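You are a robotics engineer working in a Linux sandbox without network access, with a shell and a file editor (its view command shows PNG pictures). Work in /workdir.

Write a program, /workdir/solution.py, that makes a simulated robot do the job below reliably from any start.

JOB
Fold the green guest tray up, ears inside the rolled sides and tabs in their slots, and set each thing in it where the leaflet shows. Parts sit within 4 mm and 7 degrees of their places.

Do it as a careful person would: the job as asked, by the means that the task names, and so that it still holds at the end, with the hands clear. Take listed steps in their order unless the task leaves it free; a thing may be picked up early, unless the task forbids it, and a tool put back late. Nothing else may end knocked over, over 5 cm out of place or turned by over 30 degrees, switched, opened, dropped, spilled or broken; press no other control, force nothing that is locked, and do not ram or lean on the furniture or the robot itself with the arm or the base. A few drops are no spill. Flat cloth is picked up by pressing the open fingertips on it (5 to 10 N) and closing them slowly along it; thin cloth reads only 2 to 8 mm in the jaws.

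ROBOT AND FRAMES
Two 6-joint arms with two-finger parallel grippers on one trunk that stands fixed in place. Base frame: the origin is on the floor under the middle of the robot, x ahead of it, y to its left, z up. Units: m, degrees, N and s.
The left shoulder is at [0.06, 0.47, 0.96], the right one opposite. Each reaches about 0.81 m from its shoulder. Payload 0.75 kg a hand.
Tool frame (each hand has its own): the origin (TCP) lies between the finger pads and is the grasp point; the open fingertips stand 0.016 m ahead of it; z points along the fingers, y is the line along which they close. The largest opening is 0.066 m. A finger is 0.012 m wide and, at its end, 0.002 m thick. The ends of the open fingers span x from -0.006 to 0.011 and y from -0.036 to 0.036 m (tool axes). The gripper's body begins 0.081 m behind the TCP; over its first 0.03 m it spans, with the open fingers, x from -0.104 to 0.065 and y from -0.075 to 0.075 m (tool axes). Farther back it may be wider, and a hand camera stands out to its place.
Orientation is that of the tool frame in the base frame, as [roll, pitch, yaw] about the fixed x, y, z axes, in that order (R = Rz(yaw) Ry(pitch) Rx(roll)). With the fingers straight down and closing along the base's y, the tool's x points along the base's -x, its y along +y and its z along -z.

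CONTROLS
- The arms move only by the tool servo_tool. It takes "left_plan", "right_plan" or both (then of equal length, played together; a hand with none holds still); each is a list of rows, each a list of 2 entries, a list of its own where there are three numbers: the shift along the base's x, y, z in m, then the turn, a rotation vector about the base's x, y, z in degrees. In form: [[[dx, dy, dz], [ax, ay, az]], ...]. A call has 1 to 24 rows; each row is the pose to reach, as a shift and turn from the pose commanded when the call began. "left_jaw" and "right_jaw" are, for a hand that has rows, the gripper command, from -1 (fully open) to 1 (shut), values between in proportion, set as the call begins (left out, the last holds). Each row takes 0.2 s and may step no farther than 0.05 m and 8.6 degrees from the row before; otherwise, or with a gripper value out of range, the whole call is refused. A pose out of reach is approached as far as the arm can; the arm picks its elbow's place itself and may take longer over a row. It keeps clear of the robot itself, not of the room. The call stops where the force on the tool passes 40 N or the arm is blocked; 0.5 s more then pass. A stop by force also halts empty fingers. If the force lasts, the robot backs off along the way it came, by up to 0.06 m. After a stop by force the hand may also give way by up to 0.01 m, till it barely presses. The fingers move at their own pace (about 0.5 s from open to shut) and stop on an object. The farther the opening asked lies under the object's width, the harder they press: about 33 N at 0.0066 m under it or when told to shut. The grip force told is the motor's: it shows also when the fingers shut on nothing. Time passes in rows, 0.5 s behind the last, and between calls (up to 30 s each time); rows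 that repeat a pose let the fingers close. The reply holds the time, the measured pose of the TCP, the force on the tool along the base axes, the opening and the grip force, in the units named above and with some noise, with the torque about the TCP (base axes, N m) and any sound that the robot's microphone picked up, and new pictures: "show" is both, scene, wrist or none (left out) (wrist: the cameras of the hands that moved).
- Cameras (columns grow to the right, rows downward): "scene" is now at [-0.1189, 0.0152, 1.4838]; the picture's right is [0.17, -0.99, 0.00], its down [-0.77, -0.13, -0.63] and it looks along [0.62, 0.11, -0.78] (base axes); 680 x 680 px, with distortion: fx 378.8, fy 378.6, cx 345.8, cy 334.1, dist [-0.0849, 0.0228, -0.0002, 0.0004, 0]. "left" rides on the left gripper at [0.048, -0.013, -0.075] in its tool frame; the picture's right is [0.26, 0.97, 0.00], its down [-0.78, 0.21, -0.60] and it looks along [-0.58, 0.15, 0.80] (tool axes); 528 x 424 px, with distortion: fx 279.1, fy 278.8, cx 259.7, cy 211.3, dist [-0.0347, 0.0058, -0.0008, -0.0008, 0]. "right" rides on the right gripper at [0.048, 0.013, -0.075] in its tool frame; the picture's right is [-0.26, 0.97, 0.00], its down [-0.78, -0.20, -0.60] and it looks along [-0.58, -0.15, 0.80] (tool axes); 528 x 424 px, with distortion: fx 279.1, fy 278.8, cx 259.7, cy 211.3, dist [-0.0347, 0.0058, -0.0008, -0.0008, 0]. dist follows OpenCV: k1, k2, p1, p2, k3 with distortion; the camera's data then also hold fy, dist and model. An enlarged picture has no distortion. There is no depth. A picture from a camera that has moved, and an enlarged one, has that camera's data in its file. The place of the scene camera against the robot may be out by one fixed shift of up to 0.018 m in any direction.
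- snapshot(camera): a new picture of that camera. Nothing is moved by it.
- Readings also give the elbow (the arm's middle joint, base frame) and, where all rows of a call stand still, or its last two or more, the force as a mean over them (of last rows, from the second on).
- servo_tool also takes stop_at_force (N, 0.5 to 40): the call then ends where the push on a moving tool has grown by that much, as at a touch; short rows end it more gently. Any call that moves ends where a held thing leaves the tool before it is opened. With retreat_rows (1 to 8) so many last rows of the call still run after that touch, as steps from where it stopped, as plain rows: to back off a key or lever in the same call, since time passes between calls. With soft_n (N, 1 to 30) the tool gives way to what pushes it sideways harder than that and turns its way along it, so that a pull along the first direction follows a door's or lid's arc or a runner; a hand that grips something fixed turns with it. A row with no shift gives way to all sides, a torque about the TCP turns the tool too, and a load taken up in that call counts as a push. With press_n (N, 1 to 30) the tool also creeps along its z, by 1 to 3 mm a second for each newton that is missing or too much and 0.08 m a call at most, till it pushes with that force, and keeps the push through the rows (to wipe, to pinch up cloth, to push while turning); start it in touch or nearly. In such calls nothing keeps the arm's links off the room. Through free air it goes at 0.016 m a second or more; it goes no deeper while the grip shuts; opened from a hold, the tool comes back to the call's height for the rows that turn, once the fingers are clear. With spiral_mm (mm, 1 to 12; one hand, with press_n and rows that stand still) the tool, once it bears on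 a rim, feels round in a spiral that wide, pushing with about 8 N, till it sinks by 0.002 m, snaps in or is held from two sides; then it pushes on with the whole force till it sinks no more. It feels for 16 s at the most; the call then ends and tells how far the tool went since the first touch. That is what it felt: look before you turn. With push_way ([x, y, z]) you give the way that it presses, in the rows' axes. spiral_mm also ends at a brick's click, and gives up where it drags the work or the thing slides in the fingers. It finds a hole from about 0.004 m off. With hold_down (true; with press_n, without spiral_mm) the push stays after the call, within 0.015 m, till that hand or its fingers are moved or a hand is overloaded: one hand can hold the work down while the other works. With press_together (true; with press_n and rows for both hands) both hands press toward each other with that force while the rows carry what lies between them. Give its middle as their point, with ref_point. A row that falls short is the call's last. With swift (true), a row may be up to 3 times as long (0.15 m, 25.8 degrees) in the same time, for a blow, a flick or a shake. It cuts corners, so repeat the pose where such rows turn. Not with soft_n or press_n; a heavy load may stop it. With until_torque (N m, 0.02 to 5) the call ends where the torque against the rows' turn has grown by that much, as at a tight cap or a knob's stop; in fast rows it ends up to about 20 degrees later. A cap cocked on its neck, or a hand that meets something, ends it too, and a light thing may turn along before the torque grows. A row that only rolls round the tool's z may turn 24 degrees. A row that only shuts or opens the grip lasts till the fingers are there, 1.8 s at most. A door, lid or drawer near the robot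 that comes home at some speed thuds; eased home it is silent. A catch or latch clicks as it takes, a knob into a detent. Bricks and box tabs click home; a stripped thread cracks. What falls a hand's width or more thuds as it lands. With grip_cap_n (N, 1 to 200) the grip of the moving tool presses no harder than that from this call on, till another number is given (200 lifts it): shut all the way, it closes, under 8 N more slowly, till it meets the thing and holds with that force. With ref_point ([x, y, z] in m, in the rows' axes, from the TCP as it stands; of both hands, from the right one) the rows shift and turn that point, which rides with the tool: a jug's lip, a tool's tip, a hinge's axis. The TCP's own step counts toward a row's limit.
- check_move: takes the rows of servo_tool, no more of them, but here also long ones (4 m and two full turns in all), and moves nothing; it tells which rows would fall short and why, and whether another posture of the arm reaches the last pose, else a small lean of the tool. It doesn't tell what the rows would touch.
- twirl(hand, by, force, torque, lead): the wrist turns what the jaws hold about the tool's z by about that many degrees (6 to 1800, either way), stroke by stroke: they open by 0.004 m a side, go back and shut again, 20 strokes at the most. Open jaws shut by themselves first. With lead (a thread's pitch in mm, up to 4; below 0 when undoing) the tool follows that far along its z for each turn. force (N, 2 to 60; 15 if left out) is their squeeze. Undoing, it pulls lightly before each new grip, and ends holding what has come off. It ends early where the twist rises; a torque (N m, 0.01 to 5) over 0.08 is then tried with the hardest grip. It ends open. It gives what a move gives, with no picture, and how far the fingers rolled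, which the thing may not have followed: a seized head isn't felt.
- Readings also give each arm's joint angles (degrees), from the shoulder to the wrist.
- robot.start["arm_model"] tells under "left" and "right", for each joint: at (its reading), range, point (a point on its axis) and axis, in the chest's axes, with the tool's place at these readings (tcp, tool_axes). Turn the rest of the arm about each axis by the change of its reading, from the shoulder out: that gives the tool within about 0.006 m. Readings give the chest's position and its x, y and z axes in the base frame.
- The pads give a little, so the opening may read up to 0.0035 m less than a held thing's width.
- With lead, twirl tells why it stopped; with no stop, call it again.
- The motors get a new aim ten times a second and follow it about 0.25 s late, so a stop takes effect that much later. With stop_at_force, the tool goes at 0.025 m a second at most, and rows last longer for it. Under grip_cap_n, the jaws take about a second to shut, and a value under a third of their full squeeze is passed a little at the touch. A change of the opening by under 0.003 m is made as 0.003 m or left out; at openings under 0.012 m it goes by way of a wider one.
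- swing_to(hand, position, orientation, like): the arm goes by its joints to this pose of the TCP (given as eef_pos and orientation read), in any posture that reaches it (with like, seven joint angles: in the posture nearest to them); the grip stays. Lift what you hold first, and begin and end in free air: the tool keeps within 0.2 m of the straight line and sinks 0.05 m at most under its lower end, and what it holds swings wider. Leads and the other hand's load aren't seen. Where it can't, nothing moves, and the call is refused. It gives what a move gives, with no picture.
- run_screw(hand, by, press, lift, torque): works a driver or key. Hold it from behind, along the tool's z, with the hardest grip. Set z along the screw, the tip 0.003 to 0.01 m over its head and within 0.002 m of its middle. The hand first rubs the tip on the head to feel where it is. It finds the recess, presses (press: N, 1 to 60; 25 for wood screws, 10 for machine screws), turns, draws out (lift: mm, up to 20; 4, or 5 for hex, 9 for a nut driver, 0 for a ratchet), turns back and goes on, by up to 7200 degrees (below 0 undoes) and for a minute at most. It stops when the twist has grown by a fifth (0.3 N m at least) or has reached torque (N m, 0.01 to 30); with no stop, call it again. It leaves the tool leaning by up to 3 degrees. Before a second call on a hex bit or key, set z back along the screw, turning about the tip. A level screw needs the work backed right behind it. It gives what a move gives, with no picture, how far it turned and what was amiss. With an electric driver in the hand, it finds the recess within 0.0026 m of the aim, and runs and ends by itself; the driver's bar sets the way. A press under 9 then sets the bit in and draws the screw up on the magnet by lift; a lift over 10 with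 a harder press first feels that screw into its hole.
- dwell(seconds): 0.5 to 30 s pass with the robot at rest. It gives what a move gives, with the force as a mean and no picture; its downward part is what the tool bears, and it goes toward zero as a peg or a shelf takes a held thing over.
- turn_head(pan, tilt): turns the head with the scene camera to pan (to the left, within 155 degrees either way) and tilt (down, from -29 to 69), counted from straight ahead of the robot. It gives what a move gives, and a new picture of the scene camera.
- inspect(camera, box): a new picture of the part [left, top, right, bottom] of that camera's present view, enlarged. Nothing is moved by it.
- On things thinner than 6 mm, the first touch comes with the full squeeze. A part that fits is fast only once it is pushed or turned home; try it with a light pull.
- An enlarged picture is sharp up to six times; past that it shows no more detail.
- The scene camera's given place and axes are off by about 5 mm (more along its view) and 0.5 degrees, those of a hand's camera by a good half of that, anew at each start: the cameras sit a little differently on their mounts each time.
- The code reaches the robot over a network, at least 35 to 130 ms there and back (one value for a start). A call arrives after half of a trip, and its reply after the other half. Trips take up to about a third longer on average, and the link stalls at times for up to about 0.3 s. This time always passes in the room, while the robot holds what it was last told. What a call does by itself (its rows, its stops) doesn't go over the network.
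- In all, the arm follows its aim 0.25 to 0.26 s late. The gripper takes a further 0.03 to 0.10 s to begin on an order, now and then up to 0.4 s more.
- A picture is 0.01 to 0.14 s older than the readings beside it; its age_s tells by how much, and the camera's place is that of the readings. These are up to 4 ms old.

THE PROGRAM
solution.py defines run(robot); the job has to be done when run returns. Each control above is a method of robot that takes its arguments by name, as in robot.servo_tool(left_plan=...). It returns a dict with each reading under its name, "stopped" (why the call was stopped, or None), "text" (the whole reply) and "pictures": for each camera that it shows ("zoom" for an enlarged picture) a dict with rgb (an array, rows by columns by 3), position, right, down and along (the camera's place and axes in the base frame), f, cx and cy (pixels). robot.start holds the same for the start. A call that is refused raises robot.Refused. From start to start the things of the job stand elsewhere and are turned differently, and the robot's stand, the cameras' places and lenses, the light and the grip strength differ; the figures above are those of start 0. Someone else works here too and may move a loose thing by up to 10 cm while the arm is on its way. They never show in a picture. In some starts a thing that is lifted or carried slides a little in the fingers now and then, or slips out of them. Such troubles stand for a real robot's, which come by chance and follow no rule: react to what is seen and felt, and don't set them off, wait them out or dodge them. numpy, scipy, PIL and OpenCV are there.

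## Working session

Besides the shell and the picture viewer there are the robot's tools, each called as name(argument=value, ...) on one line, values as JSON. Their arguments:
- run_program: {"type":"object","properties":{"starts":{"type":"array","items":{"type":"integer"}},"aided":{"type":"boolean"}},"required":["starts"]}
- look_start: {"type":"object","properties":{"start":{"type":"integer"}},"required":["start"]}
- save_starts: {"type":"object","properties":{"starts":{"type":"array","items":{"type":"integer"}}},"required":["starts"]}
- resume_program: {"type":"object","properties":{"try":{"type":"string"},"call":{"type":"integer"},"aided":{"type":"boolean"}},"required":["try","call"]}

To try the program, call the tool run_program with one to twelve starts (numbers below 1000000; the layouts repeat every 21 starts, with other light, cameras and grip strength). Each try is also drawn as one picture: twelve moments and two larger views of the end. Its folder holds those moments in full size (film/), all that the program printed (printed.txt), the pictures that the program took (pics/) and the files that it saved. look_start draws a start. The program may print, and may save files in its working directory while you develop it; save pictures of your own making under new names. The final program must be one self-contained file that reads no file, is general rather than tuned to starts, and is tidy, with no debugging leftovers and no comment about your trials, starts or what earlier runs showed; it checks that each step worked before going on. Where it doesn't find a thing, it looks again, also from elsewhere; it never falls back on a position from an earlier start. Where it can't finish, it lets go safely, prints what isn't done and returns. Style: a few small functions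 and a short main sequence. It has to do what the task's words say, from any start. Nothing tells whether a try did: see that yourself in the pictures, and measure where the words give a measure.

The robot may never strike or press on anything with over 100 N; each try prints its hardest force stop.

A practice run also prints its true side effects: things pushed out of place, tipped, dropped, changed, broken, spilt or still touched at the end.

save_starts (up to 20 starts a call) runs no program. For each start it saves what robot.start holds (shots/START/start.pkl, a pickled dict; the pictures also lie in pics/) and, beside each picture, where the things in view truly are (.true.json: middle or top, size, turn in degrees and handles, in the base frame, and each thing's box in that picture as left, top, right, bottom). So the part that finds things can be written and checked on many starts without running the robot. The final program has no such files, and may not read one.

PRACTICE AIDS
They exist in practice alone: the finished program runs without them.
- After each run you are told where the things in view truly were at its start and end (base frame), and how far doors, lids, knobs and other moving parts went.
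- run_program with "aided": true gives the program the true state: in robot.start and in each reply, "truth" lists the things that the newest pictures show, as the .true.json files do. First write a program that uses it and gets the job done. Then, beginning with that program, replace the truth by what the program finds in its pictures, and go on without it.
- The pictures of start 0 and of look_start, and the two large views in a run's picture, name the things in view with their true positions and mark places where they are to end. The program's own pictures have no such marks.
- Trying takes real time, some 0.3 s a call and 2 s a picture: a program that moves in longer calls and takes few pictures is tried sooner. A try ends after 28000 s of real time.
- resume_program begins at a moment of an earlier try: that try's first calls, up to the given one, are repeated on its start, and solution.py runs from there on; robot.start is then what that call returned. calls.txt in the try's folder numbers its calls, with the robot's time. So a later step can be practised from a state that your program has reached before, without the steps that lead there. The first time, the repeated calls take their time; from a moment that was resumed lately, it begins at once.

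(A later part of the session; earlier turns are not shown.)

```bash
cd /workdir && cat src/75_steps.py src/80_carry.py src/85_order.py
```

```text
# ---------------------------------------------------------------- folding steps

LEANS = (25, 18, 32, 10, 39)
OVERHANG = 11.0


def slide(bench, goal):
    """Drag the flat blank toward a place under the fingertips."""
    def stroke(side, lean):
        press = hold_down(side, 0, 20, lean, 5, jaws=WIDEST)
        drag = replace(press[-1].moved(frame(way)), force=2.3 * unit(way) - 5 * Z, pace=7)
        return press + [replace(press[-1], force=drag.force), drag, drag] + let_go(drag)

    way, side = apply(inverse(bench.tray.pose), goal[:3, 3]), bench.sides()[0]
    bench.make(bench.choose(side, (stroke(side, lean) for lean in (15, 25, 5, 35))))


def shift(bench, goal):
    """Take the tray by a long wall that stands, and move it to a pose, or by a quarter turn toward it."""
    def moving(side, face, along, lean):
        grip = moved(pinch(bench.tray.angles["wall", face], along, lean), wall_site(face, side))
        path = [grip[-1].moved(flat_pose(*way[:2, 3] * part, yaw * part, 2.5)) for part in np.linspace(0, 1, 8)]
        down = raised(path[-1], -2.5, exact=True)
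        return grip + [replace(step, pace=8) for step in path] + [down] + let_go(down)

    way = inverse(bench.tray.pose) @ goal
    yaw = np.clip(yaw_of(way), -95, 95)
    faces = [face for face in (FRONT, BACK) if bench.tray.angles["wall", face] > STANDING]
    moves = (bench.choose(side, (moving(side, *option) for option in product(faces, (0, 40), (10, 0, 20, 30, -10))))
             for side in bench.sides())
    bench.make(roomiest(moves, lambda move: move.room, SNUG)[0])


def fold_wall(bench, face):
    start, jaws = bench.tray.angles["wall", face], 26 if bench.tray.angles["wall", -face] > STANDING else 48
    bench.make_pair(lambda side: (hold_down(side, face * (4 - jaws / 2), y, lean, 14, jaws=jaws) for y, lean in product((50, 70), (32, 25, 39))),
                    lambda side: (moved(sweep_wall(start, along, tilt, lean), wall_site(face, side))
                                  for tilt, along, lean in product((19, 14, 9), (0, 20, 45), LEANS)), bench.sides())


def crease_back_wall(bench):
    """Tip the tray up against its back wall, which then stands off the table enough for a fingertip."""
    def tipping(side, along, lean):
        grip = moved(pinch(bench.tray.angles["wall", FRONT], along, lean), wall_site(FRONT, side))
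        crease, tip, axes = np.array([HALF_WIDTH, 0, CARD / 2]), grip[-1].pose[:3, 3], grip[-1].pose[:3, :3]
        return grip + [replace(grip[-1], pose=frame(apply(swing(crease, Y, angle), tip), turn(Y, max(angle - 8, 0)) @ axes),
                               wait=SET_TIME * (angle == 55)) for angle in np.r_[2:56:2, 55, 51:14:-3]]

    hold, tip = bench.choose_pair(
        lambda side: (hold_down(side, 76, along, lean, 7, tilt) for tilt, along, lean in product((20, 15), (50, 70), LEANS)),
        lambda side: (tipping(side, *option) for option in product((40, 55), LEANS)), bench.sides())
    bench.make(hold)
    bench.make(tip)
    bench.go(hold.side, let_go(hold.steps[-1]))
    bench.go(tip.side, tip.steps[10:3:-1] + let_go(tip.steps[4]))


def wall_holds(bench, faces):
    """For either hand, the ways to keep one of these long walls upright."""
    return lambda side: (moved(keep_upright(bench.tray.angles["wall", face], along, lean), wall_site(face, side))
                         for face, along, lean in product(faces, (55, 75), (22, 14, 30, 6)))


def fold_ear(bench, face, side):
    bench.make_pair(wall_holds(bench, [face]),
                    lambda side: (moved(comb_ear(lean), wall_site(face, side)) for lean in (12, 20, 4, 28)), [side])


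def crease_end(bench, side):
    """Tip the tray up against an end flap, which then stands off the table."""
    def tipping(top, face, along, lean):
        grip = moved(keep_upright(bench.tray.angles["wall", face], along, lean), wall_site(face, side))
        crease = np.array([0, HALF_LENGTH * side, CARD / 2])
        path = [replace(grip[-1].moved(frame(-75 * side * (1 - cos(angle)) * Y) @ swing(crease, X, -side * angle)),
                        force=-Z, wait=SET_TIME * (angle == top)) for angle in np.r_[2:top + 1:2, top - 3:0:-3, 0]]
        return grip + path + let_go(grip[-1])

    bench.make(bench.choose(side, (tipping(*way) for way in product((70, 62, 54), (FRONT, BACK), (0, 20, 45), (0, 8, -10, 16)))))


def roll_end(bench, side):
    angles = bench.tray.angles
    bench.make_pair(wall_holds(bench, sorted((FRONT, BACK), key=lambda face: angles["wall", face])),
                    lambda side: (moved(roll_flap(angles["outer", side], tilt), end_site(side)) for tilt in (26, 18, 10)), [side])


# ---------------------------------------------------------------- carrying things

def grips(thing):
    """Ways to hold a thing, in its own frame. The grips of one list leave it sitting alike in the hand."""
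    height = 43 if thing.bottle else 9
    groups = [(thing.size[0], range(0, 360, 15))] if thing.round else [(thing.size[0], (90, 270)), (thing.size[1], (0, 180))]
    for lean, (width, azimuths) in product((0, 10, -10, 20, -20, 30, -30, 42), groups):
        yield [touching([0, 0, height], pointing(lean, azimuth, azimuth), width) for azimuth in azimuths]


def taking(grip, play):
    """Steps that bring the hand down round a thing, with so much play between the fingers, and lift it."""
    around, shut = replace(grip, jaws=min(grip.jaws + play, WIDEST)), replace(grip, jaws=grip.jaws - 6, holding=True)
    return [raised(around, 90), raised(around, 32, exact=True), replace(around, pace=8, exact=True),
            shut, shut, raised(shut, 20, pace=8), raised(shut, 90)]


def setting(grip):
    """Steps that set a held thing down and leave it."""
    shut, loose = replace(grip, jaws=grip.jaws - 6, holding=True), replace(grip, jaws=grip.jaws + 8)
    return [raised(shut, 90), raised(shut, 48, exact=True), raised(shut, 6, pace=8, exact=True),
            replace(shut, pace=2, force=-0.5 * Z), loose, loose, raised(loose, 35, pace=7), raised(loose, 90)]


@dataclass
class Carry:
    """A hand with its steps to take a thing and to set it down at a goal, and the room that they leave."""
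    room: float
    hand: Hand = None
    takes: list = None
    sets: list = None
    goal: np.ndarray = None


def plan_carry(bench, thing, start, goal):
    obstacles, table = bench.obstacles(thing) + bench.panels(1), [bench.table()]

    def plans():
        yield Carry(-999)
        for alike, hand in product(grips(thing), bench.rig.hands):
            def room(steps):
                return margin(hand.side, steps[:3] + steps[-4:], obstacles, table)

            takes, to_take = roomiest((taking(grip.moved(start), play) for play in (24, 14, 10) for grip in alike), room)
            if to_take >= 0:
                sets, to_set = roomiest((setting(grip.moved(goal)) for grip in alike), room)
                yield Carry(min(to_take, to_set + 4), hand, takes, sets, goal)

    return roomiest(plans(), lambda plan: plan.room)[0]


def carry(bench, thing, plan):
    rig, hand = bench.rig, plan.hand
    rig.travel(hand, plan.takes[0])
    rig.follow(hand, moved(plan.takes, bench.check_thing(hand, thing)))
    if abs(hand.opening - plan.takes[-1].jaws - 5) > 4:
        raise Setback(f"the {thing.name} is not in the hand")
    rig.travel(hand, plan.sets[0])
    rig.follow(hand, moved(plan.sets, bench.check_tray(hand)))
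    thing.pose = plan.goal
# ---------------------------------------------------------------- making room

def gap_to_blank(pose, points):
    return min(Box((-x, -y, -99), (x, y, 99), pose).distance(points) for x, y in ((98.2, 155.2), (56.4, 196)))


def route(bench, place):
    """The poses that the tray has yet to go through: flat, it first has to hang its front wall over the table's edge."""
    yaw = yaw_of(bench.tray.pose)
    overhanging = flat_pose(bench.edge - OVERHANG + (HALF_WIDTH + WALL) * cos(yaw), place[1, 3], yaw)
    return [bench.tray.pose] + [overhanging] * int(bench.tray.angles["wall", FRONT] < STANDING) + [place]


def hindrance(bench, thing, pose, place):
    """How far a thing at a pose reaches into the room needed to bring the tray to a place and fold it there."""
    foot, poses = apply(pose, thing.foot()), route(bench, place)
    lacking = [3 - gap_to_blank(blend(start, end, part), foot) for start, end in zip(poses, poses[1:]) for part in np.linspace(0, 1, 7)]
    lacking.append((58 if thing.bottle else 14) - gap_to_blank(place, foot))
    lacking.append(-Box((0, -170, -99), (170, 170, 99), place).distance(foot) * thing.bottle)
    return max(0, *lacking)


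def folding_place(bench):
    """Where both hands reach the tray and little is in the way."""
    def cost(place):
        depths = {thing: hindrance(bench, thing, thing.pose, place) for thing in bench.things}
        return abs(place[1, 3]) / 4 + sum(30 + depth * (not thing.bottle) for thing, depth in depths.items() if depth)

    x = np.clip(385, bench.edge + 66, bench.edge + 112)
    return min((flat_pose(x, y, 0) for y in range(-60, 61, 5) if y + 238 <= bench.board), key=cost)


def free_spots(bench, thing, near):
    """Poses on the table, those near a point first, at which a thing would stand clear of everything."""
    grid = product(np.arange(40, 350, 10) + bench.edge, np.arange(bench.right_end, bench.board, 10))
    obstacles = bench.obstacles(thing) + bench.panels(1)
    for x, y in sorted(grid, key=lambda spot: np.linalg.norm(spot - near[:2])):
        pose = flat_pose(x, y, yaw_of(thing.pose))
        if min(box.distance(apply(pose, thing.foot()) + 10 * Z) for box in obstacles) > 14:
            yield pose


def put_aside(bench, thing, near, suits):
    """Carry a thing to a free spot that suits."""
    spots = islice(filter(suits, free_spots(bench, thing, near)), 40)
    plan, room = roomiest((plan_carry(bench, thing, thing.pose, spot) for spot in spots), lambda plan: plan.room, 3)
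    if room < 0:
        raise Setback(f"there is no spot for the {thing.name}")
    carry(bench, thing, plan)


def in_place(pose, place, distance, angle):
    return (apart(pose, place) < [distance, angle]).all()


# ---------------------------------------------------------------- the job

def next_fold(tray):
    """The step of the folding that is due, with its arguments; None when the tray is finished."""
    angles = tray.angles
    if angles["wall", FRONT] > STANDING and angles["wall", BACK] < 9:
        return crease_back_wall,
    for face, least in ((FRONT, STANDING), (BACK, UPRIGHT), (FRONT, UPRIGHT)):
        if angles["wall", face] < least and max(angles["ear", face, LEFT], angles["ear", face, RIGHT]) < 20:
            return fold_wall, face
    sides = [side for side in (LEFT, RIGHT) if not tray.locked(side)]
    for side, face in product(sides, (FRONT, BACK)):
        if angles["ear", face, side] < 70:
            return fold_ear, face, side
    for side in sides:
        if angles["outer", side] < 22:
            return crease_end, side
    return (roll_end, sides[0]) if sides else None


def fold_further(bench):
    """Do one more thing toward a folded tray; False if it is finished."""
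    step = next_fold(bench.tray)
    if not step:
        return False
    flat, goal = bench.tray.angles["wall", FRONT] < STANDING, route(bench, bench.place)[1]
    x, y, _ = np.abs(goal - bench.tray.pose)[:3, 3]
    hindering = [thing for thing in bench.things if hindrance(bench, thing, thing.pose, bench.place) > 4]
    if hindering:
        thing = max(hindering, key=lambda thing: thing.pose[0, 3])
        put_aside(bench, thing, thing.pose[:3, 3], lambda spot: not hindrance(bench, thing, spot, bench.place))
    elif flat and (x > 3 or y > 12):
        slide(bench, goal)
    elif not flat and not in_place(bench.tray.pose, goal, 12, 5):
        shift(bench, goal)
    else:
        step[0](bench, *step[1:])
    return True


def fill_further(bench):
    """Bring the next thing to its place in the tray; False if all are there."""
    for thing in bench.things:
        goal = bench.tray.pose @ flat_pose(*thing.place, 90, CARD)
        if in_place(thing.turned_like(thing.pose, goal), goal, 2.5, 4):
            continue
        plan = plan_carry(bench, thing, thing.pose, goal)
        if plan.room >= 0:
            carry(bench, thing, plan)
        else:
            near = (thing.pose[:3, 3] + goal[:3, 3]) / 2
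            put_aside(bench, thing, near, lambda spot: plan_carry(bench, thing, spot, goal).room > 3)
        return True
    return False


def survey(rig):
    """Calibrate on the flat blank and take stock of the workplace."""
    for hand in rig.hands:
        rig.park(hand)
    tray = Tray(np.eye(4))
    roughly_place(rig.turn_head(0, 52), tray)
    scene = rig.zoom(tray.pose[:3, 3], 480)
    if not calibrate(rig, tray, scene, {hand: photograph_blank(rig, tray, hand) for hand in rig.hands}):
        raise Setback("the pictures of the blank do not agree")
    middle = tray.pose[:3, 3]
    wide = rig.zoom(middle + 30 * X, 860)
    edge = table_edge(wide, middle)
    bench = Bench(rig, tray, leaflet_things(), edge, board_edge(wide, middle, edge), leaflet_pose(wide, tray), middle[1] - 300)
    bench.look()
    bench.right_end = min(thing.pose[1, 3] for thing in bench.things) - 8
    bench.place = folding_place(bench)
    return bench
```

```bash
cd /workdir && cat src/40_calib.py src/50_things.py src/55_room.py
```

```text
# ---------------------------------------------------------------- calibration

SCENE_SPREAD = [10, 10, 10, 0.6, 0.6, 0.6]
HAND_SPREAD = [2, 1, 1, 4, 2.5, 2.5,        # joints
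               5, 3, 2, 0.4, 0.4, 0.1,      # foot of the arm
               3, 3, 3, 0.4, 0.4, 0.4]      # mount of the camera
VIEWPOINTS = [(-90, 120, 120, 5, 90, 180), (-130, 40, 120, 20, 90, 170), (-110, 60, 120, 35, 110, 150),
              (-120, 150, 110, 15, 20, 200), (-40, 190, 150, 10, 180, 135), (-60, 170, 110, 20, 90, 90),
              (30, 260, 130, 0, 90, 90), (-20, 130, 120, 30, 130, 45)]


def finger_outline():
    """The edges of the open fingertips that the hand's camera sees."""
    near, far = np.array([7.8, 33.75, 0.7]), np.array([-2.3, 33.2, 0.7])
    edges = ((near - 0.5 * Y, far, Z - Y), (near, near + [3.9, 9.6, -20], X + Z / 2), (far, far + [-7, 1.9, -20], -Y))
    parts = np.linspace(0.1, 0.9, 8)[:, None]
    outline = joined((start + parts * (end - start), [unit(end - start)] * 8, [unit(outward)] * 8)
                     for start, end, outward in edges)
    return joined([outline, [part * [1, -1, 1] for part in outline]])


def finger_sight(views):
    """What stays dark in all views of a hand is its fingers."""
    darkness = np.clip(150 - np.percentile([view.rgb.max(2) for view in views], 85, axis=0), 0, 100)
    view = copy(views[0])
    return view, borders(view, darkness.astype(np.float32), darkness > 60), finger_outline()


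def photograph_blank(rig, tray, hand):
    """Readings and views of one hand from several places over the blank."""
    shots = []
    for x, y, z, lean, toward, azimuth in VIEWPOINTS:
        step = Step(frame([x, y, z], pointing(lean, toward, azimuth)), WIDEST)
        pose = step.moved(tray.pose @ mirror(1, hand.side)).pose
        while np.linalg.norm(shoulder_to_wrist(hand.side, pose)) > 585:
            pose[:2, 3] -= 10 * unit(shoulder_to_wrist(hand.side, pose)[:2])
        rig.travel(hand, Step(pose, WIDEST, exact=len(shots) % 3 == 0))
        shots.append((rig.hand_view(hand), hand.reading))
    rig.park(hand)
    return shots


def calibrate(rig, tray, scene, shots):
    """Find the errors of the joints and cameras from pictures of the flat blank."""
    def model(numbers):
        cameras, fingers = [scene.stated @ nudge(numbers[3:9])], []
        for hand, (offsets, foot, mount) in zip(rig.hands, numbers[9:].reshape(2, 3, 6)):
            shoulder = frame(SHOULDER * [1, hand.side, 1])
            hand.offsets, hand.mount_error = offsets, nudge(mount)
            hand.foot_error = shoulder @ nudge(foot) @ inverse(shoulder)
            cameras += [hand.camera(reading, view.stated) for view, reading in shots[hand]]
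            fingers.append((cameras[-1], hand.pose_at(shots[hand][-1][1] + offsets)))
        return [(camera, flat_pose(*numbers[:3])) for camera in cameras] + fingers

    views = [scene] + [view for hand in rig.hands for view, _ in shots[hand]]
    fingers = [finger_sight([view for view, _ in shots[hand]]) for hand in rig.hands]
    prior, spread = np.r_[tray.pose[:2, 3], yaw_of(tray.pose), np.zeros(42)], np.r_[30, 30, 5, SCENE_SPREAD, HAND_SPREAD * 2]
    numbers = prior
    for slack, extra, gates in ((25, [], (60, 40, 28, 18, 12)), (6, fingers, (12, 12, 7, 4, 2.5, 2, 2))):
        sights = [card_sight(view, tray, slack) for view in views] + extra
        numbers, shares = fit(model, sights, prior, spread, gates, numbers)
        tray.pose = flat_pose(*numbers[:3])
    rig.scene_error = scene.pose @ inverse(scene.stated)
    for hand in rig.hands:
        hand.aim = hand.joints
    return np.median(shares) > 0.7 and shares[0] > 0.7


# ---------------------------------------------------------------- the things for the tray

COMPASS = np.array([[cos(angle), sin(angle)] for angle in range(0, 360, 9)])
CAP_WIDTH, TIN_LABEL, GOLD = 20.0, 37.0, (30, 58, 0.33)


@dataclass(eq=False)
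class Thing:
    """A thing to put in: its size, its look and the place that the leaflet gives it in the tray."""
    name: str
    size: tuple                 # length, width, height
    hues: tuple                 # lowest and highest hue and least saturation; None for the tin
    place: tuple
    pose: np.ndarray = None     # middle of its foot, x along its length

    @property
    def round(self):
        return self.size[0] == self.size[1]

    @property
    def bottle(self):
        return self.size[2] > WALL

    def turned_like(self, pose, other):
        """Of the poses that look the same as one, that which is turned most like another."""
        off = 0 if self.round else wrap(yaw_of(pose) - yaw_of(other), 180)
        return frame(pose[:3, 3], turn(Z, yaw_of(other) + off))

    def foot(self):
        """Points round its foot, in its own frame."""
        reach = np.abs(COMPASS).max(1, keepdims=True) if not self.round else 1
        return np.c_[COMPASS / reach * self.size[:2] / 2, np.zeros(len(COMPASS))]

    def parts(self):
        """Points that span each convex part of what is looked for, in the thing's frame."""
        def drum(width, *heights):
            return np.vstack([np.c_[width / 2 * COMPASS, [height] * len(COMPASS)] for height in heights])

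        length, width, height = self.size
        if self.bottle:
            return [np.vstack([drum(width, 1, 50), drum(CAP_WIDTH, 56)]), drum(CAP_WIDTH, 56, height)]
        if self.round:
            return [drum(TIN_LABEL, height)]
        return [np.array(list(product((-length / 2, length / 2), (-width / 2, width / 2), (0, height))))]


def leaflet_things():
    return [Thing("lip balm tin", (43, 43, 20), None, (26, -55)),
            Thing("hand lotion", (31, 31, 72), (15, 40, 0.45), (28, 0)),
            Thing("mouthwash", (31, 31, 72), (185, 220, 0.25), (28, 55)),
            Thing("cotton pad box", (50, 42, 24), (-45, 6, 0.09), (-26, -42)),
            Thing("guest soap", (54, 38, 22), (39, 72, 0.3), (-26, 42))]


def coloured(view, lowest, highest, saturation):
    """Mask of a range of hues, with the light's own colour taken out."""
    smooth = cv2.GaussianBlur(view.rgb, (0, 0), 0.8)
    neutral = smooth[np.ptp(smooth, axis=2) < 0.25 * smooth.max(2) + 1]
    white = np.median(neutral[neutral.sum(1) >= np.percentile(neutral.sum(1), 60)], 0)
    hue, colourful, value = cv2.split(cv2.cvtColor(smooth / white, cv2.COLOR_RGB2HSV))
    return opened(((hue - lowest) % 360 < highest - lowest) & (colourful > saturation) & (value > 0.15), 2)


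def silhouette(view, thing, pose):
    parts = [apply(pose, part) for part in thing.parts()]
    return view.paint([part[cv2.convexHull(np.float32(view.project(part)), returnPoints=False).ravel()] for part in parts])


def align(view, thing, signs, pose, reach):
    """Shift a pose till the outline parts the thing's colour (+1) from the rest (-1); and how well it does."""
    middle = apply(pose, thing.parts()[0].mean(0))
    per_mm = view.focal[0] / ((middle - view.eye) @ view.pose[:3, 2])
    half, far = int(55 * per_mm), int(reach * per_mm) + 1
    column, row = np.round(view.project(middle)).astype(int)

    def cut(image, half):
        shift = np.float32([[1, 0, half - column], [0, 1, half - row]])
        return cv2.warpAffine(image.astype(np.float32), shift, (2 * half + 1,) * 2, flags=cv2.INTER_NEAREST)

    shape = cut(silhouette(view, thing, pose), half)
    rim_weights = cv2.GaussianBlur(shape, (0, 0), 1.2 * per_mm) - cv2.GaussianBlur(shape, (0, 0), 2 * per_mm)
    plain = rim_weights * (cut(signs, half) != 0)
    scores = cv2.matchTemplate(cut(signs, half + far), plain, cv2.TM_CCORR)
    scores /= max(np.abs(plain).sum(), 0.6 * np.abs(rim_weights).sum(), 1)
    peaks = ndimage.label(scores >= scores.max() - 0.05)[0]
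    peak = peaks == peaks.flat[scores.argmax()]
    shift = np.average(pixels_of(peak), 0, scores[peak] - scores.max() + 0.051) - far
    return scores.max(), frame(view.on_level(view.project(middle) + shift, middle[2]) - middle) @ pose


def spot(view, thing, blind, middle, spread):
    """How plainly a thing shows within a spread round a point, and its pose there or None."""
    per_mm = view.focal[0] / ((middle - view.eye) @ view.pose[:3, 2])
    if thing.hues:
        own = coloured(view, *thing.hues)
    else:
        light = cv2.GaussianBlur(view.rgb.min(2), (0, 0), 0.7)
        own = opened(light > cv2.GaussianBlur(light, (0, 0), 2.5 * per_mm) * 1.02, 2)
    whole = own | coloured(view, *GOLD) if thing.bottle else own
    signs, found = (2 * whole - 1) * ~blind, [(0.4, None)]
    for blob in blobs(own & ~blind, (250 if thing.hues else 100) * per_mm**2):
        x, y, _ = view.on_level(pixels_of(blob).mean(0), thing.parts()[0][:, 2].mean())
        if any(abs([x, y] - middle[:2]) > spread) or np.ptp(pixels_of(blob), axis=0).max() > 130 * per_mm:
            continue
        best = 0, flat_pose(x, y, 0)
        for reach, turns in ((22, range(0, 180, 8)), (8, range(-6, 7, 2)), (2, np.arange(-2, 2.1, 0.5))):
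            poses = [best[1] @ flat_pose(0, 0, yaw) for yaw in ([0] if thing.round else turns)]
            best = max((align(view, thing, signs, pose, reach) for pose in poses), key=lambda result: result[0])
        found.append(best)
    return max(found, key=lambda result: result[0])


# ---------------------------------------------------------------- the surroundings

def on_grid(view, image, xs, ys, height):
    """An image as it lies on a level plane, with a row for each x."""
    return view.sample(image.astype(np.float32), view.project(np.dstack(np.meshgrid(xs, ys, height, indexing="ij"))))


def table_edge(view, middle):
    """The x at which the table's bright top ends in front."""
    xs, ys = middle[0] - np.arange(30, 280, 0.5), middle[1] + np.arange(-200, 200, 4)
    light = on_grid(view, view.rgb.mean(2), xs, ys, 0)
    bare = on_grid(view, grown(green(view), 3), xs, ys, 0) == 0
    fall = np.percentile((1 - light[8:] / (light[:-8] + 1)) * bare[8:] * bare[:-8], 60, axis=1)
    if fall.max() < 0.12:
        raise Setback("the table's edge does not show")
    first = np.argmax(fall > 0.12)
    peak = slice(max(first - 4, 0), first + 14)
    return np.average(xs[4:-4][peak], weights=np.maximum(fall[peak] - 0.08, 0)) + 1


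def board_edge(view, middle, edge):
    """The y at which the wooden board of the next workplace begins."""
    ys = middle[1] + np.arange(150, 600, 1.0)
    wood = on_grid(view, coloured(view, 25, 48, 0.22), edge + np.arange(20, 240, 2.0), ys, 0).mean(0) > 0.7
    return ys[np.argmax(wood)] if wood.any() else ys[-1]


def leaflet_pose(view, tray):
    """Middle of the leaflet's foot, from its first and its last drawing, which are dark green."""
    drawings = coloured(view, 95, 180, 0.25) & ~grown(view.paint(tray.polygons()), 3)
    middles = sorted(((pixels.min(0) + pixels.max(0)) / 2 for pixels in map(pixels_of, blobs(drawings, 1200))), key=sum)
    if len(middles) < 2:
        raise Setback("the leaflet does not show")
    first, last = view.on_level(middles[0], 218), view.on_level(middles[-1], 43)
    way = first - last
    return flat_pose(*last[:2], np.degrees(np.arctan2(way[1], way[0])) - 83.1) @ frame([-14, 121, 0])
```

```bash
cd /workdir && cat build.sh ed.py h/harness.py h/aided.py h/r.py h/trace.py h/x2.py h/x3.py off.py t33.py; ls; ls runs | tail -30
```

```text
#!/bin/bash
# build.sh [dev scripts]: all of src, then the harness and the given dev scripts
cd /workdir
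if [ -z "$1" ]; then cat src/*.py > solution.py; else cat src/*.py h/harness.py > solution.py; for f in "$@"; do cat h/$f.py >> solution.py; done; fi
python3 -m py_compile solution.py
def sub(p,a,b):
    s=open(p).read(); assert a in s,(p,a); open(p,'w').write(s.replace(a,b))
def cut(p,a,b,new):
    s=open(p).read(); i=s.index(a); j=s.index(b,i+1) if b else len(s); open(p,'w').write(s[:i]+new+s[j:])


import pickle, time, os, traceback
np.set_printoptions(precision=1, suppress=True, linewidth=170)
def mm(p): return np.array(p)*1000-TABLE_HEIGHT*Z
class Spy:
    """counts calls, keeps the newest truth and sounds"""
    def __init__(s,robot): s.r=robot; s.start=robot.start; s.n=0; s.T={}; s.fresh={}; s.note(robot.start); s.Refused=robot.Refused; s.clock=0
    def note(s,r):
        s.clock=r.get('clock',0) or getattr(s,'clock',0)
        if r.get('truth'):
            s.fresh={t['name'].replace('green guest ',''):t for t in r['truth']}; s.T.update(s.fresh)
    def __getattr__(s,name):
        def f(**k):
            r=getattr(s.r,name)(**k); s.n+=1; s.note(r)
            if r.get('stopped'): say('STOP',r['stopped'][:60])
            for l in r.get('text','').split('\n'):
                if name in('servo_tool','dwell') and not l.startswith(('left','right','clock','chest','head pan','stop','truth','picture')) and l.strip(): say('SOUND',l[:80],[k for k in r if k in l])
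            return r
        return f
D=type('D',(),{})(); D.E=None; D.flip=None; D.data=[]; D.tag='start'; D.spy=None
def say(*a): print('%d|%.0f'%(D.spy.n,D.spy.clock),*a)
def true_name(key):
    f=-1 if D.flip else 1
    fa=lambda v:'front' if v*f<0 else 'back'; si=lambda v:'left' if v*f>0 else 'right'
    if key[0]=='wall': return 'tray %s wall'%fa(key[1])
    if key[0]=='ear': return 'tray %s %s ear'%(si(key[2]),fa(key[1]))
    return 'tray %s %s'%(si(key[1]),{'outer':'outer wall','top':'wall top','inner':'inner wall'}[key[0]])
def true_tray(like):
    t=D.spy.T['tray']; c=mm(t['centre']); yaw=yaw_of(like)+wrap(t['yaw']+90-yaw_of(like),180); P=flat_pose(c[0],c[1],yaw)
    if D.E is None: D.E=like@inverse(P)
    D.flip=abs(wrap(t['yaw']+90-yaw))>90
    return Tray(D.E@P,{k:0. if k=='base' else D.spy.T[true_name(k)]['now'] for k in PANELS})
def true_thing(th):
    t=D.spy.T[th.name]; c=mm(t['centre']); return D.E@flat_pose(c[0],c[1],t['yaw'],c[2]-th.size[2]/2)
def pxy(P): return '(%.1f %.1f %.1f)'%(P[0,3],P[1,3],yaw_of(P))
def angs(t): return ' '.join('%.0f'%v for k,v in t.angles.items() if k!='base')
def record(kind,view,bench,extra=None):
    if not D.spy.T: return
    t=true_tray(bench.tray.pose)
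    D.data.append(dict(kind=kind,tag=D.tag,rgb=view.rgb.astype(np.uint8),focal=view.focal,centre=view.centre,pose=view.pose.copy(),stated=view.stated,
        tray=(t.pose,t.angles),belief=(bench.tray.pose.copy(),dict(bench.tray.angles)),flip=D.flip,things={th.name:true_thing(th) for th in bench.things if th.name in D.spy.T},
        tilts={th.name:D.spy.T[th.name].get('tilt') for th in bench.things if th.name in D.spy.T},
        room=(bench.edge,bench.board,bench.leaflet,bench.right_end),extra=extra,n=D.spy.n))
def dump(): pickle.dump(D.data,open('data.pkl','wb'))
def checkpoint(bench):
    rig=bench.rig
    st=dict(hands=[h.__dict__ for h in rig.hands],scene_error=rig.scene_error,scene_picture=rig.scene_picture,tray=(bench.tray.pose,bench.tray.angles),things=[t.pose for t in bench.things],
        rest={k:v for k,v in bench.__dict__.items() if k not in('rig','tray','things')},E=D.E,n=D.spy.n,T=D.spy.T)
    pickle.dump(st,open('ck%d.pkl'%D.spy.n,'wb'))
def restore(spy,path):
    if not isinstance(path,str):
        key=lambda T:np.array([v for n in sorted(spy.T) if n in T for v in list(T[n].get('centre',[0,0,0]))]) if all(n in T for n in spy.T) else 9e9
        path=min(('/workdir/runs/%s.pkl'%p for p in path),key=lambda p:np.abs(key(pickle.load(open(p,'rb'))['T'])-key(spy.T)).sum()); print(path)
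    st=pickle.load(open(path,'rb')); rig=Rig.__new__(Rig); rig.robot=spy; rig.hands=[Hand.__new__(Hand) for _ in 'lr']
    for h,d in zip(rig.hands,st['hands']): h.__dict__.update(d)
    rig.scene_error,rig.scene_picture=st['scene_error'],st['scene_picture']; things=leaflet_things()
    for t,p in zip(things,st['things']): t.pose=p
    b=Bench.__new__(Bench); b.__dict__.update(st['rest']); b.rig,b.tray,b.things=rig,Tray(*st['tray']),things; D.E=st['E']; spy.n=st['n']; spy.T={**st['T'],**spy.T}
    return b
def traced(f):
    def g(bench,*a):
        D.tag=f.__name__+''.join(' '+(x.name if isinstance(x,Thing) else str(x)) for x in a if isinstance(x,(int,list,Thing))); checkpoint(bench); say('>',D.tag); return f(bench,*a)
    return g
for _n in 'slide shift fold_wall crease_back_wall fold_ear crease_end roll_end carry'.split(): globals()[_n]=traced(globals()[_n])
_make=Bench.make
def make(self,move):
    if move.room<2: say('  room %.0f'%move.room,move.side)
    return _make(self,move)
Bench.make=make
_settle=Rig.settle; D.settles=[]
def settle(self,hand,step):
    e0=apart(hand.pose,step.pose); n=D.spy.n; _settle(self,hand,step); D.settles.append((*e0,*apart(hand.pose,step.pose),D.spy.n-n,hand.joints[4],hand.joints[2],D.spy.n))
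Rig.settle=settle
def dump(): pickle.dump(D.data,open('data.pkl','wb')); pickle.dump(D.settles,open('settles.pkl','wb'))
def look(self):
    for hand in self.rig.hands: self.rig.park(hand)
    views=[self.rig.zoom(self.tray.pose[:3,3],480)]
    if D.tag.startswith(('start','slide','carry')): views+=[self.rig.zoom(np.array([self.edge+170,y,0]),430) for y in (self.board-170,self.right_end+170)]
    for k,v in enumerate(views): record('scene' if k==0 else 'tile',v,self)
    t=true_tray(self.tray.pose); self.tray.pose,self.tray.angles=t.pose,t.angles
    for th in self.things: th.pose=true_thing(th)
    say('tray',pxy(t.pose),angs(t))
def check_tray(self,hand):
    record('hover',self.rig.hand_view(hand),self,hand.name); t=true_tray(self.tray.pose); c=t.pose@inverse(self.tray.pose)
    if apart(t.pose,self.tray.pose)[0]>8: raise Setback('tray moved')
    self.tray.pose=t.pose; return c
def check_thing(self,hand,thing):
    record('thing',self.rig.hand_view(hand),self,(hand.name,thing.name,thing.pose)); p=thing.turned_like(true_thing(thing),thing.pose)
    if apart(p,thing.pose)[0]>8: raise Setback('thing moved')
    return p@inverse(thing.pose)
Bench.look,Bench.check_tray,Bench.check_thing=look,check_tray,check_thing
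def release(rig):
    for hand in rig.hands:
        step=Step(hand.pose,min(hand.opening+16,WIDEST))
        if hand.pose[2,3]<100: rig.follow(hand,[step,step,raised(step,90)])
def run(robot):
    D.spy=spy=Spy(robot); setbacks=0; count={}
    try:
        bench=restore(spy,RESUME) if RESUME else survey(Rig(spy)); say('edge %.0f board %.0f place'%(bench.edge,bench.board),pxy(bench.place),'E',pxy(D.E),'flip',D.flip)
        for advance in (fold_further,fill_further):
            for _ in range(40):
                try:
                    if not advance(bench): break
                except Setback as e:
                    say('SETBACK',e); setbacks+=1; release(bench.rig)
                bench.look()
                if advance is fill_further or D.tag.startswith('carry'):
                    for th in bench.things:
                        if th.name in D.tag: say('  ',th.name,pxy(inverse(bench.tray.pose@flat_pose(*th.place,0))@th.pose),'z %.1f'%th.pose[2,3],spy.T[th.name]['tilt'])
                count[D.tag]=count.get(D.tag,0)+1
                if setbacks>2 or count[D.tag]>(6 if D.tag in ("slide","shift") else 3) or D.tag.startswith(UNTIL): return
    except Exception: traceback.print_exc(); print(traceback.format_exc()[-900:])
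    finally: dump(); checkpoint(bench)
RESUME=None
UNTIL='zzz'
RESUME='/workdir/runs/060_start2/ck267.pkl'
UNTIL='roll_end'
FILM='roll'
SKIP=1
def film(b,side,steps,site,cams=('zoom',)):
    """make the steps one by one, with truth and a picture after each"""
    hand=b.hand(side); P=b.tray.pose@site; ims=[]
    for k,st in enumerate(moved(steps,b.tray.pose)):
        b.rig.follow(hand,[st]); v=b.rig.hand_view(hand); t=true_tray(b.tray.pose)
        loc=apply(inverse(P),hand.pose[:3,3]); want=apply(inverse(P),st.pose[:3,3])
        say(k,'want',want,'is',loc,'j %.0f/%.0f'%(st.jaws,hand.opening),'tray',pxy(inverse(b.tray.pose)@t.pose),'tilt',D.spy.T['tray'].get('tilt'),angs(t))
        im=v.rgb.astype(np.uint8).copy(); cv2.putText(im,str(k),(4,30),0,1,(255,255,0),2); ims.append(im)
        if 'other' in cams:
            ims.append(b.rig.hand_view(b.rig.other(hand)).rgb.astype(np.uint8))
    return ims
def sheet(ims,name,c=6,k=0.6):
    ims=[cv2.resize(i,None,fx=k,fy=k,interpolation=cv2.INTER_AREA) for i in ims]; h,w=ims[0].shape[:2]; o=np.zeros((h*((len(ims)+c-1)//c),w*c,3),np.uint8)
    for n,i in enumerate(ims): o[n//c*h:n//c*h+h,n%c*w:n%c*w+w]=i
    cv2.imwrite(name+'.png',o[:,:,::-1])
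def make_pair(self,holds,works,sides):
    hold,work=self.choose_pair(holds,works,sides); self.make(hold)
    if D.tag.startswith(FILM):
        say('room',work.room); self.rig.travel(self.hand(work.side),work.steps[0].moved(self.tray.pose)); self.check_tray(self.hand(work.side))
        self.go(work.side,work.steps[:SKIP]); sheet(film(self,work.side,work.steps[SKIP:],end_site(work.side)),'film%d'%D.spy.n)
    else: self.make(work)
    self.go(hold.side,let_go(hold.steps[-1]))
Bench.make_pair=make_pair
def tell(b,side,t):
    hand=b.hand(side); v=b.rig.hand_view(hand); tr=true_tray(b.tray.pose); say(t,'is',apply(inverse(b.tray.pose@end_site(side)),hand.pose[:3,3]),'j %.1f'%hand.opening,'tray',pxy(inverse(b.tray.pose)@tr.pose),D.spy.T['tray'].get('tilt'),angs(tr)); return v.rgb.astype(np.uint8)
def run(robot):
    D.spy=spy=Spy(robot); b=restore(spy,RESUME); b.look(); side=[s for s in (1,-1) if not b.tray.locked(s)][0]
    start=b.tray.angles['outer',side]; angles=b.tray.angles
    hold,work=b.choose_pair(lambda side:[press_ears(side,lean) for lean in (6,14,22,30)],lambda side:(moved(roll_flap(start,tilt),end_site(side)) for tilt in (18,10)),[side])
    b.make(hold); b.rig.travel(b.hand(side),work.steps[0].moved(b.tray.pose)); b.check_tray(b.hand(side))
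    ims=film(b,side,work.steps[:19],end_site(side)); checkpoint(b); say('ck'); hand=b.hand(side)
    b.go(side,[replace(work.steps[20],jaws=22)]); ims.append(tell(b,side,'centred'))
    r=b.rig.call('servo_tool',**{hand.name+'_plan':[[[0,0,0],[0,0,0]]]*12,hand.name+'_jaw':1,'grip_cap_n':3}); ims.append(tell(b,side,'shut'))
    r=b.rig.call('servo_tool',**{hand.name+'_plan':[[[0,0,0],[0,0,0]]]*3,hand.name+'_jaw':0,'grip_cap_n':200}); ims.append(tell(b,side,'open'))
    sheet(ims,'roll')
def run(robot):
    D.spy=spy=Spy(robot); b=restore(spy,RESUME); b.look(); face,side=-1,1
    wall = b.tray.angles["wall", face]
    hold,work=b.choose_pair(lambda side: (hold_down(side, 0, 50, lean, 9) for lean in (25, 32, 18)),
                    lambda side: (moved(comb_ear(wall, lean), wall_site(face, side)) for lean in (12, 20, 4, 28)), [side])
    b.make(hold); b.rig.travel(b.hand(side),work.steps[0].moved(b.tray.pose)); b.check_tray(b.hand(side)); S=work.steps
    S=S[:2]+[replace(S[2],pose=blend(S[1].pose,S[2].pose,p)) for p in (0.5,0.75)]+S[2:]
    sheet(film(b,side,S,wall_site(face,side)),'ear',4,0.8)
import glob,pickle,sys,time
exec(''.join(open(f).read() for f in sorted(glob.glob('/workdir/src/*.py'))))
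np.set_printoptions(precision=2, suppress=True, linewidth=170)
def sets():
    for f in sorted(glob.glob('/workdir/runs/04[34]*/out.pkl'),key=lambda f:int(f.split('start')[1].split('/')[0])):
        yield int(f.split('start')[1].split('/')[0]),pickle.load(open(f,'rb'))
def truths(*rs):
    T={}
    for r in rs:
        for t in r.get('truth') or []: T[t['name'].replace('green guest ','')]=t
    return T
def mm(p): return np.array(p)*1000-TABLE_HEIGHT*Z
def mont(ims,c,name='m',k=1):
    ims=[cv2.resize(np.clip(i,0,255).astype(np.uint8),None,fx=k,fy=k,interpolation=cv2.INTER_AREA) for i in ims]
    h,w=max(i.shape[0] for i in ims),max(i.shape[1] for i in ims); o=np.zeros((h*((len(ims)+c-1)//c),w*c,3),np.uint8)
    for n,i in enumerate(ims): o[n//c*h:n//c*h+i.shape[0],n%c*w:n%c*w+i.shape[1]]=i
    cv2.imwrite(f'/workdir/pics/{name}.png',o[:,:,::-1])
def dots(im,P,col,r=0):
    for u,v in np.round(P).astype(int):
        if 0<=u<im.shape[1] and 0<=v<im.shape[0]: im[max(v-r,0):v+r+1,max(u-r,0):u+r+1]=col
class FakeRobot:
    def __init__(s,d): s.start=d['start']
def calib(d,idx=(0,1,2,3,5,6,7,8)):
    rig=Rig(FakeRobot(d)); tray=Tray(np.eye(4))
    roughly_place(View(d['scene']['pictures']['scene']),tray); rough=tray.pose.copy()
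    scene=View(d['zooms'][0]['pictures']['zoom']); shots={}
    for k,h in enumerate(rig.hands):
        shots[h]=[(View(r['pictures'][n]),q) for n,q,r in [d['hand'][10*k+i] for i in idx]]
        for v,q in shots[h]: v.pose=h.camera(q,v.stated)
    shares=calibrate(rig,tray,scene,shots)
    return rig,tray,scene,shots,shares,rough
cal=pickle.load(open('/workdir/cal.pkl','rb'))
def true_error(s,T):
    c=mm(T['tray']['centre']); return flat_pose(c[0],c[1],wrap(T['tray']['yaw']+90,180))@inverse(cal[s][2])
def crop(v,P,size=80,n=150,im=None):
    u=v.project(P); w=v.focal[0]*size/((P-v.eye)@v.pose[:3,2])
    return cv2.resize(cv2.getRectSubPix(v.rgb if im is None else im,(int(w),int(w)),tuple(map(float,u))),(n,n),interpolation=cv2.INTER_CUBIC)
def solid(t,shrink=1.5):
    l,w,h=np.array(t['size'])*1000; c=mm(t['centre']); P=flat_pose(c[0],c[1],t['yaw'])
    if l==w:
        h=50 if h>50 else h; a=np.arange(0,360,15); return apply(P,np.vstack([np.c_[cos(a)*(l/2-shrink),sin(a)*(l/2-shrink),z+0*a] for z in (shrink,h-shrink)]))
    return apply(P,np.array(list(product((-l/2+shrink,l/2-shrink),(-w/2+shrink,w/2-shrink),(shrink,h-shrink)))))
def hullmask(v,P):
    m=np.zeros(v.rgb.shape[:2],np.uint8); cv2.fillConvexPoly(m,cv2.convexHull(v.project(P).astype(np.float32)).astype(int),1); return m>0
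import json
def layout(s):
    T={}
    for f in glob.glob(f'/workdir/shots/{s}/pics/*.true.json'):
        for t in json.load(open(f))['things']: T[t['name'].replace('green guest ','')]=t
    for f in glob.glob(f'/workdir/runs/04[2-4]*_start{s}/out.pkl'):
        d=pickle.load(open(f,'rb'))
        if 'zooms' in d: T={**truths(d['start'],d['scene'],*d['zooms'],*[h[2] for h in d['hand']]),**T}
    return T
class NoRig(Rig):
    def __init__(s): super().__init__(FakeRobot({'start':pickle.load(open('/workdir/shots/0/start.pkl','rb'))}))
    def travel(s,*a): pass
    def follow(s,*a): pass
def true_bench(s,LAY=pickle.load(open('/workdir/layouts.pkl','rb'))):
    T=LAY[s]; things=leaflet_things(); c=mm(T['tray']['centre'])
    for th in things: p=mm(T[th.name]['centre']); th.pose=flat_pose(p[0],p[1],T[th.name]['yaw'])
    if 'small trim ring' in T: edge,board=mm(T['small trim ring']['centre'])[:2]-[72,44]
    else: edge={2:350,3:300,5:300,8:250,16:300}[s]; board=np.ceil((max(t.pose[1,3] for t in things)+10)/50)*50+25
    l=T.get('guest tray leaflet'); L=flat_pose(*mm(l['centre'])[:2],l['yaw']+90)@frame([-57,0,0]) if l else flat_pose(edge+275,c[1]+10,0)
    b=Bench(NoRig(),Tray(flat_pose(c[0],c[1],wrap(T["tray"]["yaw"]+90,180))),things,edge,board,L,min(t.pose[1,3] for t in things)-8); b.check_tray=lambda h:None
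    return b
def why(side,steps,boxes):
    w=[]
    for i,step in enumerate(steps):
        j=solve(side,step.pose); w.append((602-np.linalg.norm(shoulder_to_wrist(side,step.pose)),'reach',i))
        w+=[(v,'lo%d'%k,i) for k,v in enumerate(j-JOINT_LOW)]+[(v,'hi%d'%k,i) for k,v in enumerate(JOINT_HIGH-j)]
        P=hand_points(step); w+=[(b.distance(P),'box%d'%k,i) for k,b in enumerate(boxes)]
    m=min(w); return '%d:%s@%d'%m
exec(open('dv.py').read())
LOG=[]
_choose=Bench.choose
def choose(self,side,options,beside=()):
    options=list(options); m=_choose(self,side,options,beside); m.k=[x is m.steps for x in options].index(True); m.beside=beside; return m
def make(self,m):
    obs=self.obstacles()+[OtherHand(st.moved(self.tray.pose)) for st in m.beside]
    LOG.append('LR'[m.side<0]+str(m.k)+('/'+why(m.side,moved(m.steps,self.tray.pose),obs,self.panels(1)+[self.table()]) if m.room<2 else ''))
Bench.choose,Bench.make=choose,make
def carry(b,t,plan): LOG.append('%s(%d,%d)r%d'%(t.name.split()[-1][:4],plan.goal[0,3]-b.edge,plan.goal[1,3],plan.room)); t.pose=plan.goal
def one(s):
    b=true_bench(s); b.place=folding_place(b); A=b.tray.angles; out='%d e%d y%d'%(s,b.edge,b.place[1,3]); t0=time.time()
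    def wrapf(n,f,eff):
        def g(b,*a): LOG.append('|'+n); f(b,*a); eff(*a)
        return g
    G=globals()
    if 'orig' not in G: G['orig']={n:G[n] for n in 'slide shift fold_front_wall crease_back_wall fold_back_wall fold_ear crease_end raise_end roll_end'.split()}
    def setp(g): b.tray.pose=g
    for n,sh,eff in (('slide','S',setp),('shift','M',setp),('fold_front_wall','F',lambda:A.update({('wall',-1):73})),('crease_back_wall','CB',lambda:A.update({('wall',1):17})),('fold_back_wall','B',lambda:A.update({('wall',1):73})),
        ('fold_ear','E',lambda f,s:A.update({('ear',f,s):86})),('crease_end','CE',lambda s:A.update({('outer',s):22})),('raise_end','R',lambda s:A.update({('outer',s):40})),('roll_end','L',lambda s:A.update({('outer',s):90,('top',s):90,('inner',s):90,('wall',1):88,('wall',-1):88}))):
        G[n]=wrapf(sh,orig[n],eff)
    LOG.clear()
    try:
        for _ in range(30):
            if not fold_further(b): break
        if FILL:
            LOG.append('\n     ')
            for _ in range(12):
                if not fill_further(b): break
    except Setback as e: LOG.append('SETBACK '+str(e))
    return out+' '+' '.join(LOG)+' %.0fs'%(time.time()-t0)
FILL=len(sys.argv)>2
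from multiprocessing import Pool
with Pool(2) as p:
    for o in p.imap(one,eval(sys.argv[1])): print(o,flush=True)
__pycache__
build.sh
cal.pkl
dev
dv.py
ed.py
h
hm.sh
layouts.pkl
mk.sh
off.py
pics
pre.py
rel.pkl
runs
sel.py
shots
solution.py
src
start0
summ.py
t1.py
t10.py
t11.py
t12.py
t13.py
t14.py
t15.py
t16.py
t17.py
t18.py
t19.py
t2.py
t20.py
t21.py
t22.py
t23.py
t24.py
t25.py
t26.py
t27.py
t28.py
t29.py
t3.py
t30.py
t31.py
t32.py
t33.py
t4.py
t5.py
t6.py
t7.py
t8.py
t9.py
v6.pkl
x15.pkl
044_start1
044_start10
044_start11
044_start12
044_start15
044_start18
044_start19
044_start7
045_start13
045_start2
046_start2
047_start2
047_start5
047_start8
048_start2
049_start2
050_start5
051_start5
052_start5
053_start2
054_start2
055_start2
056_start2
056_start5
056_start8
057_start2
058_start2
059_start2
060_start2
061_start2
```

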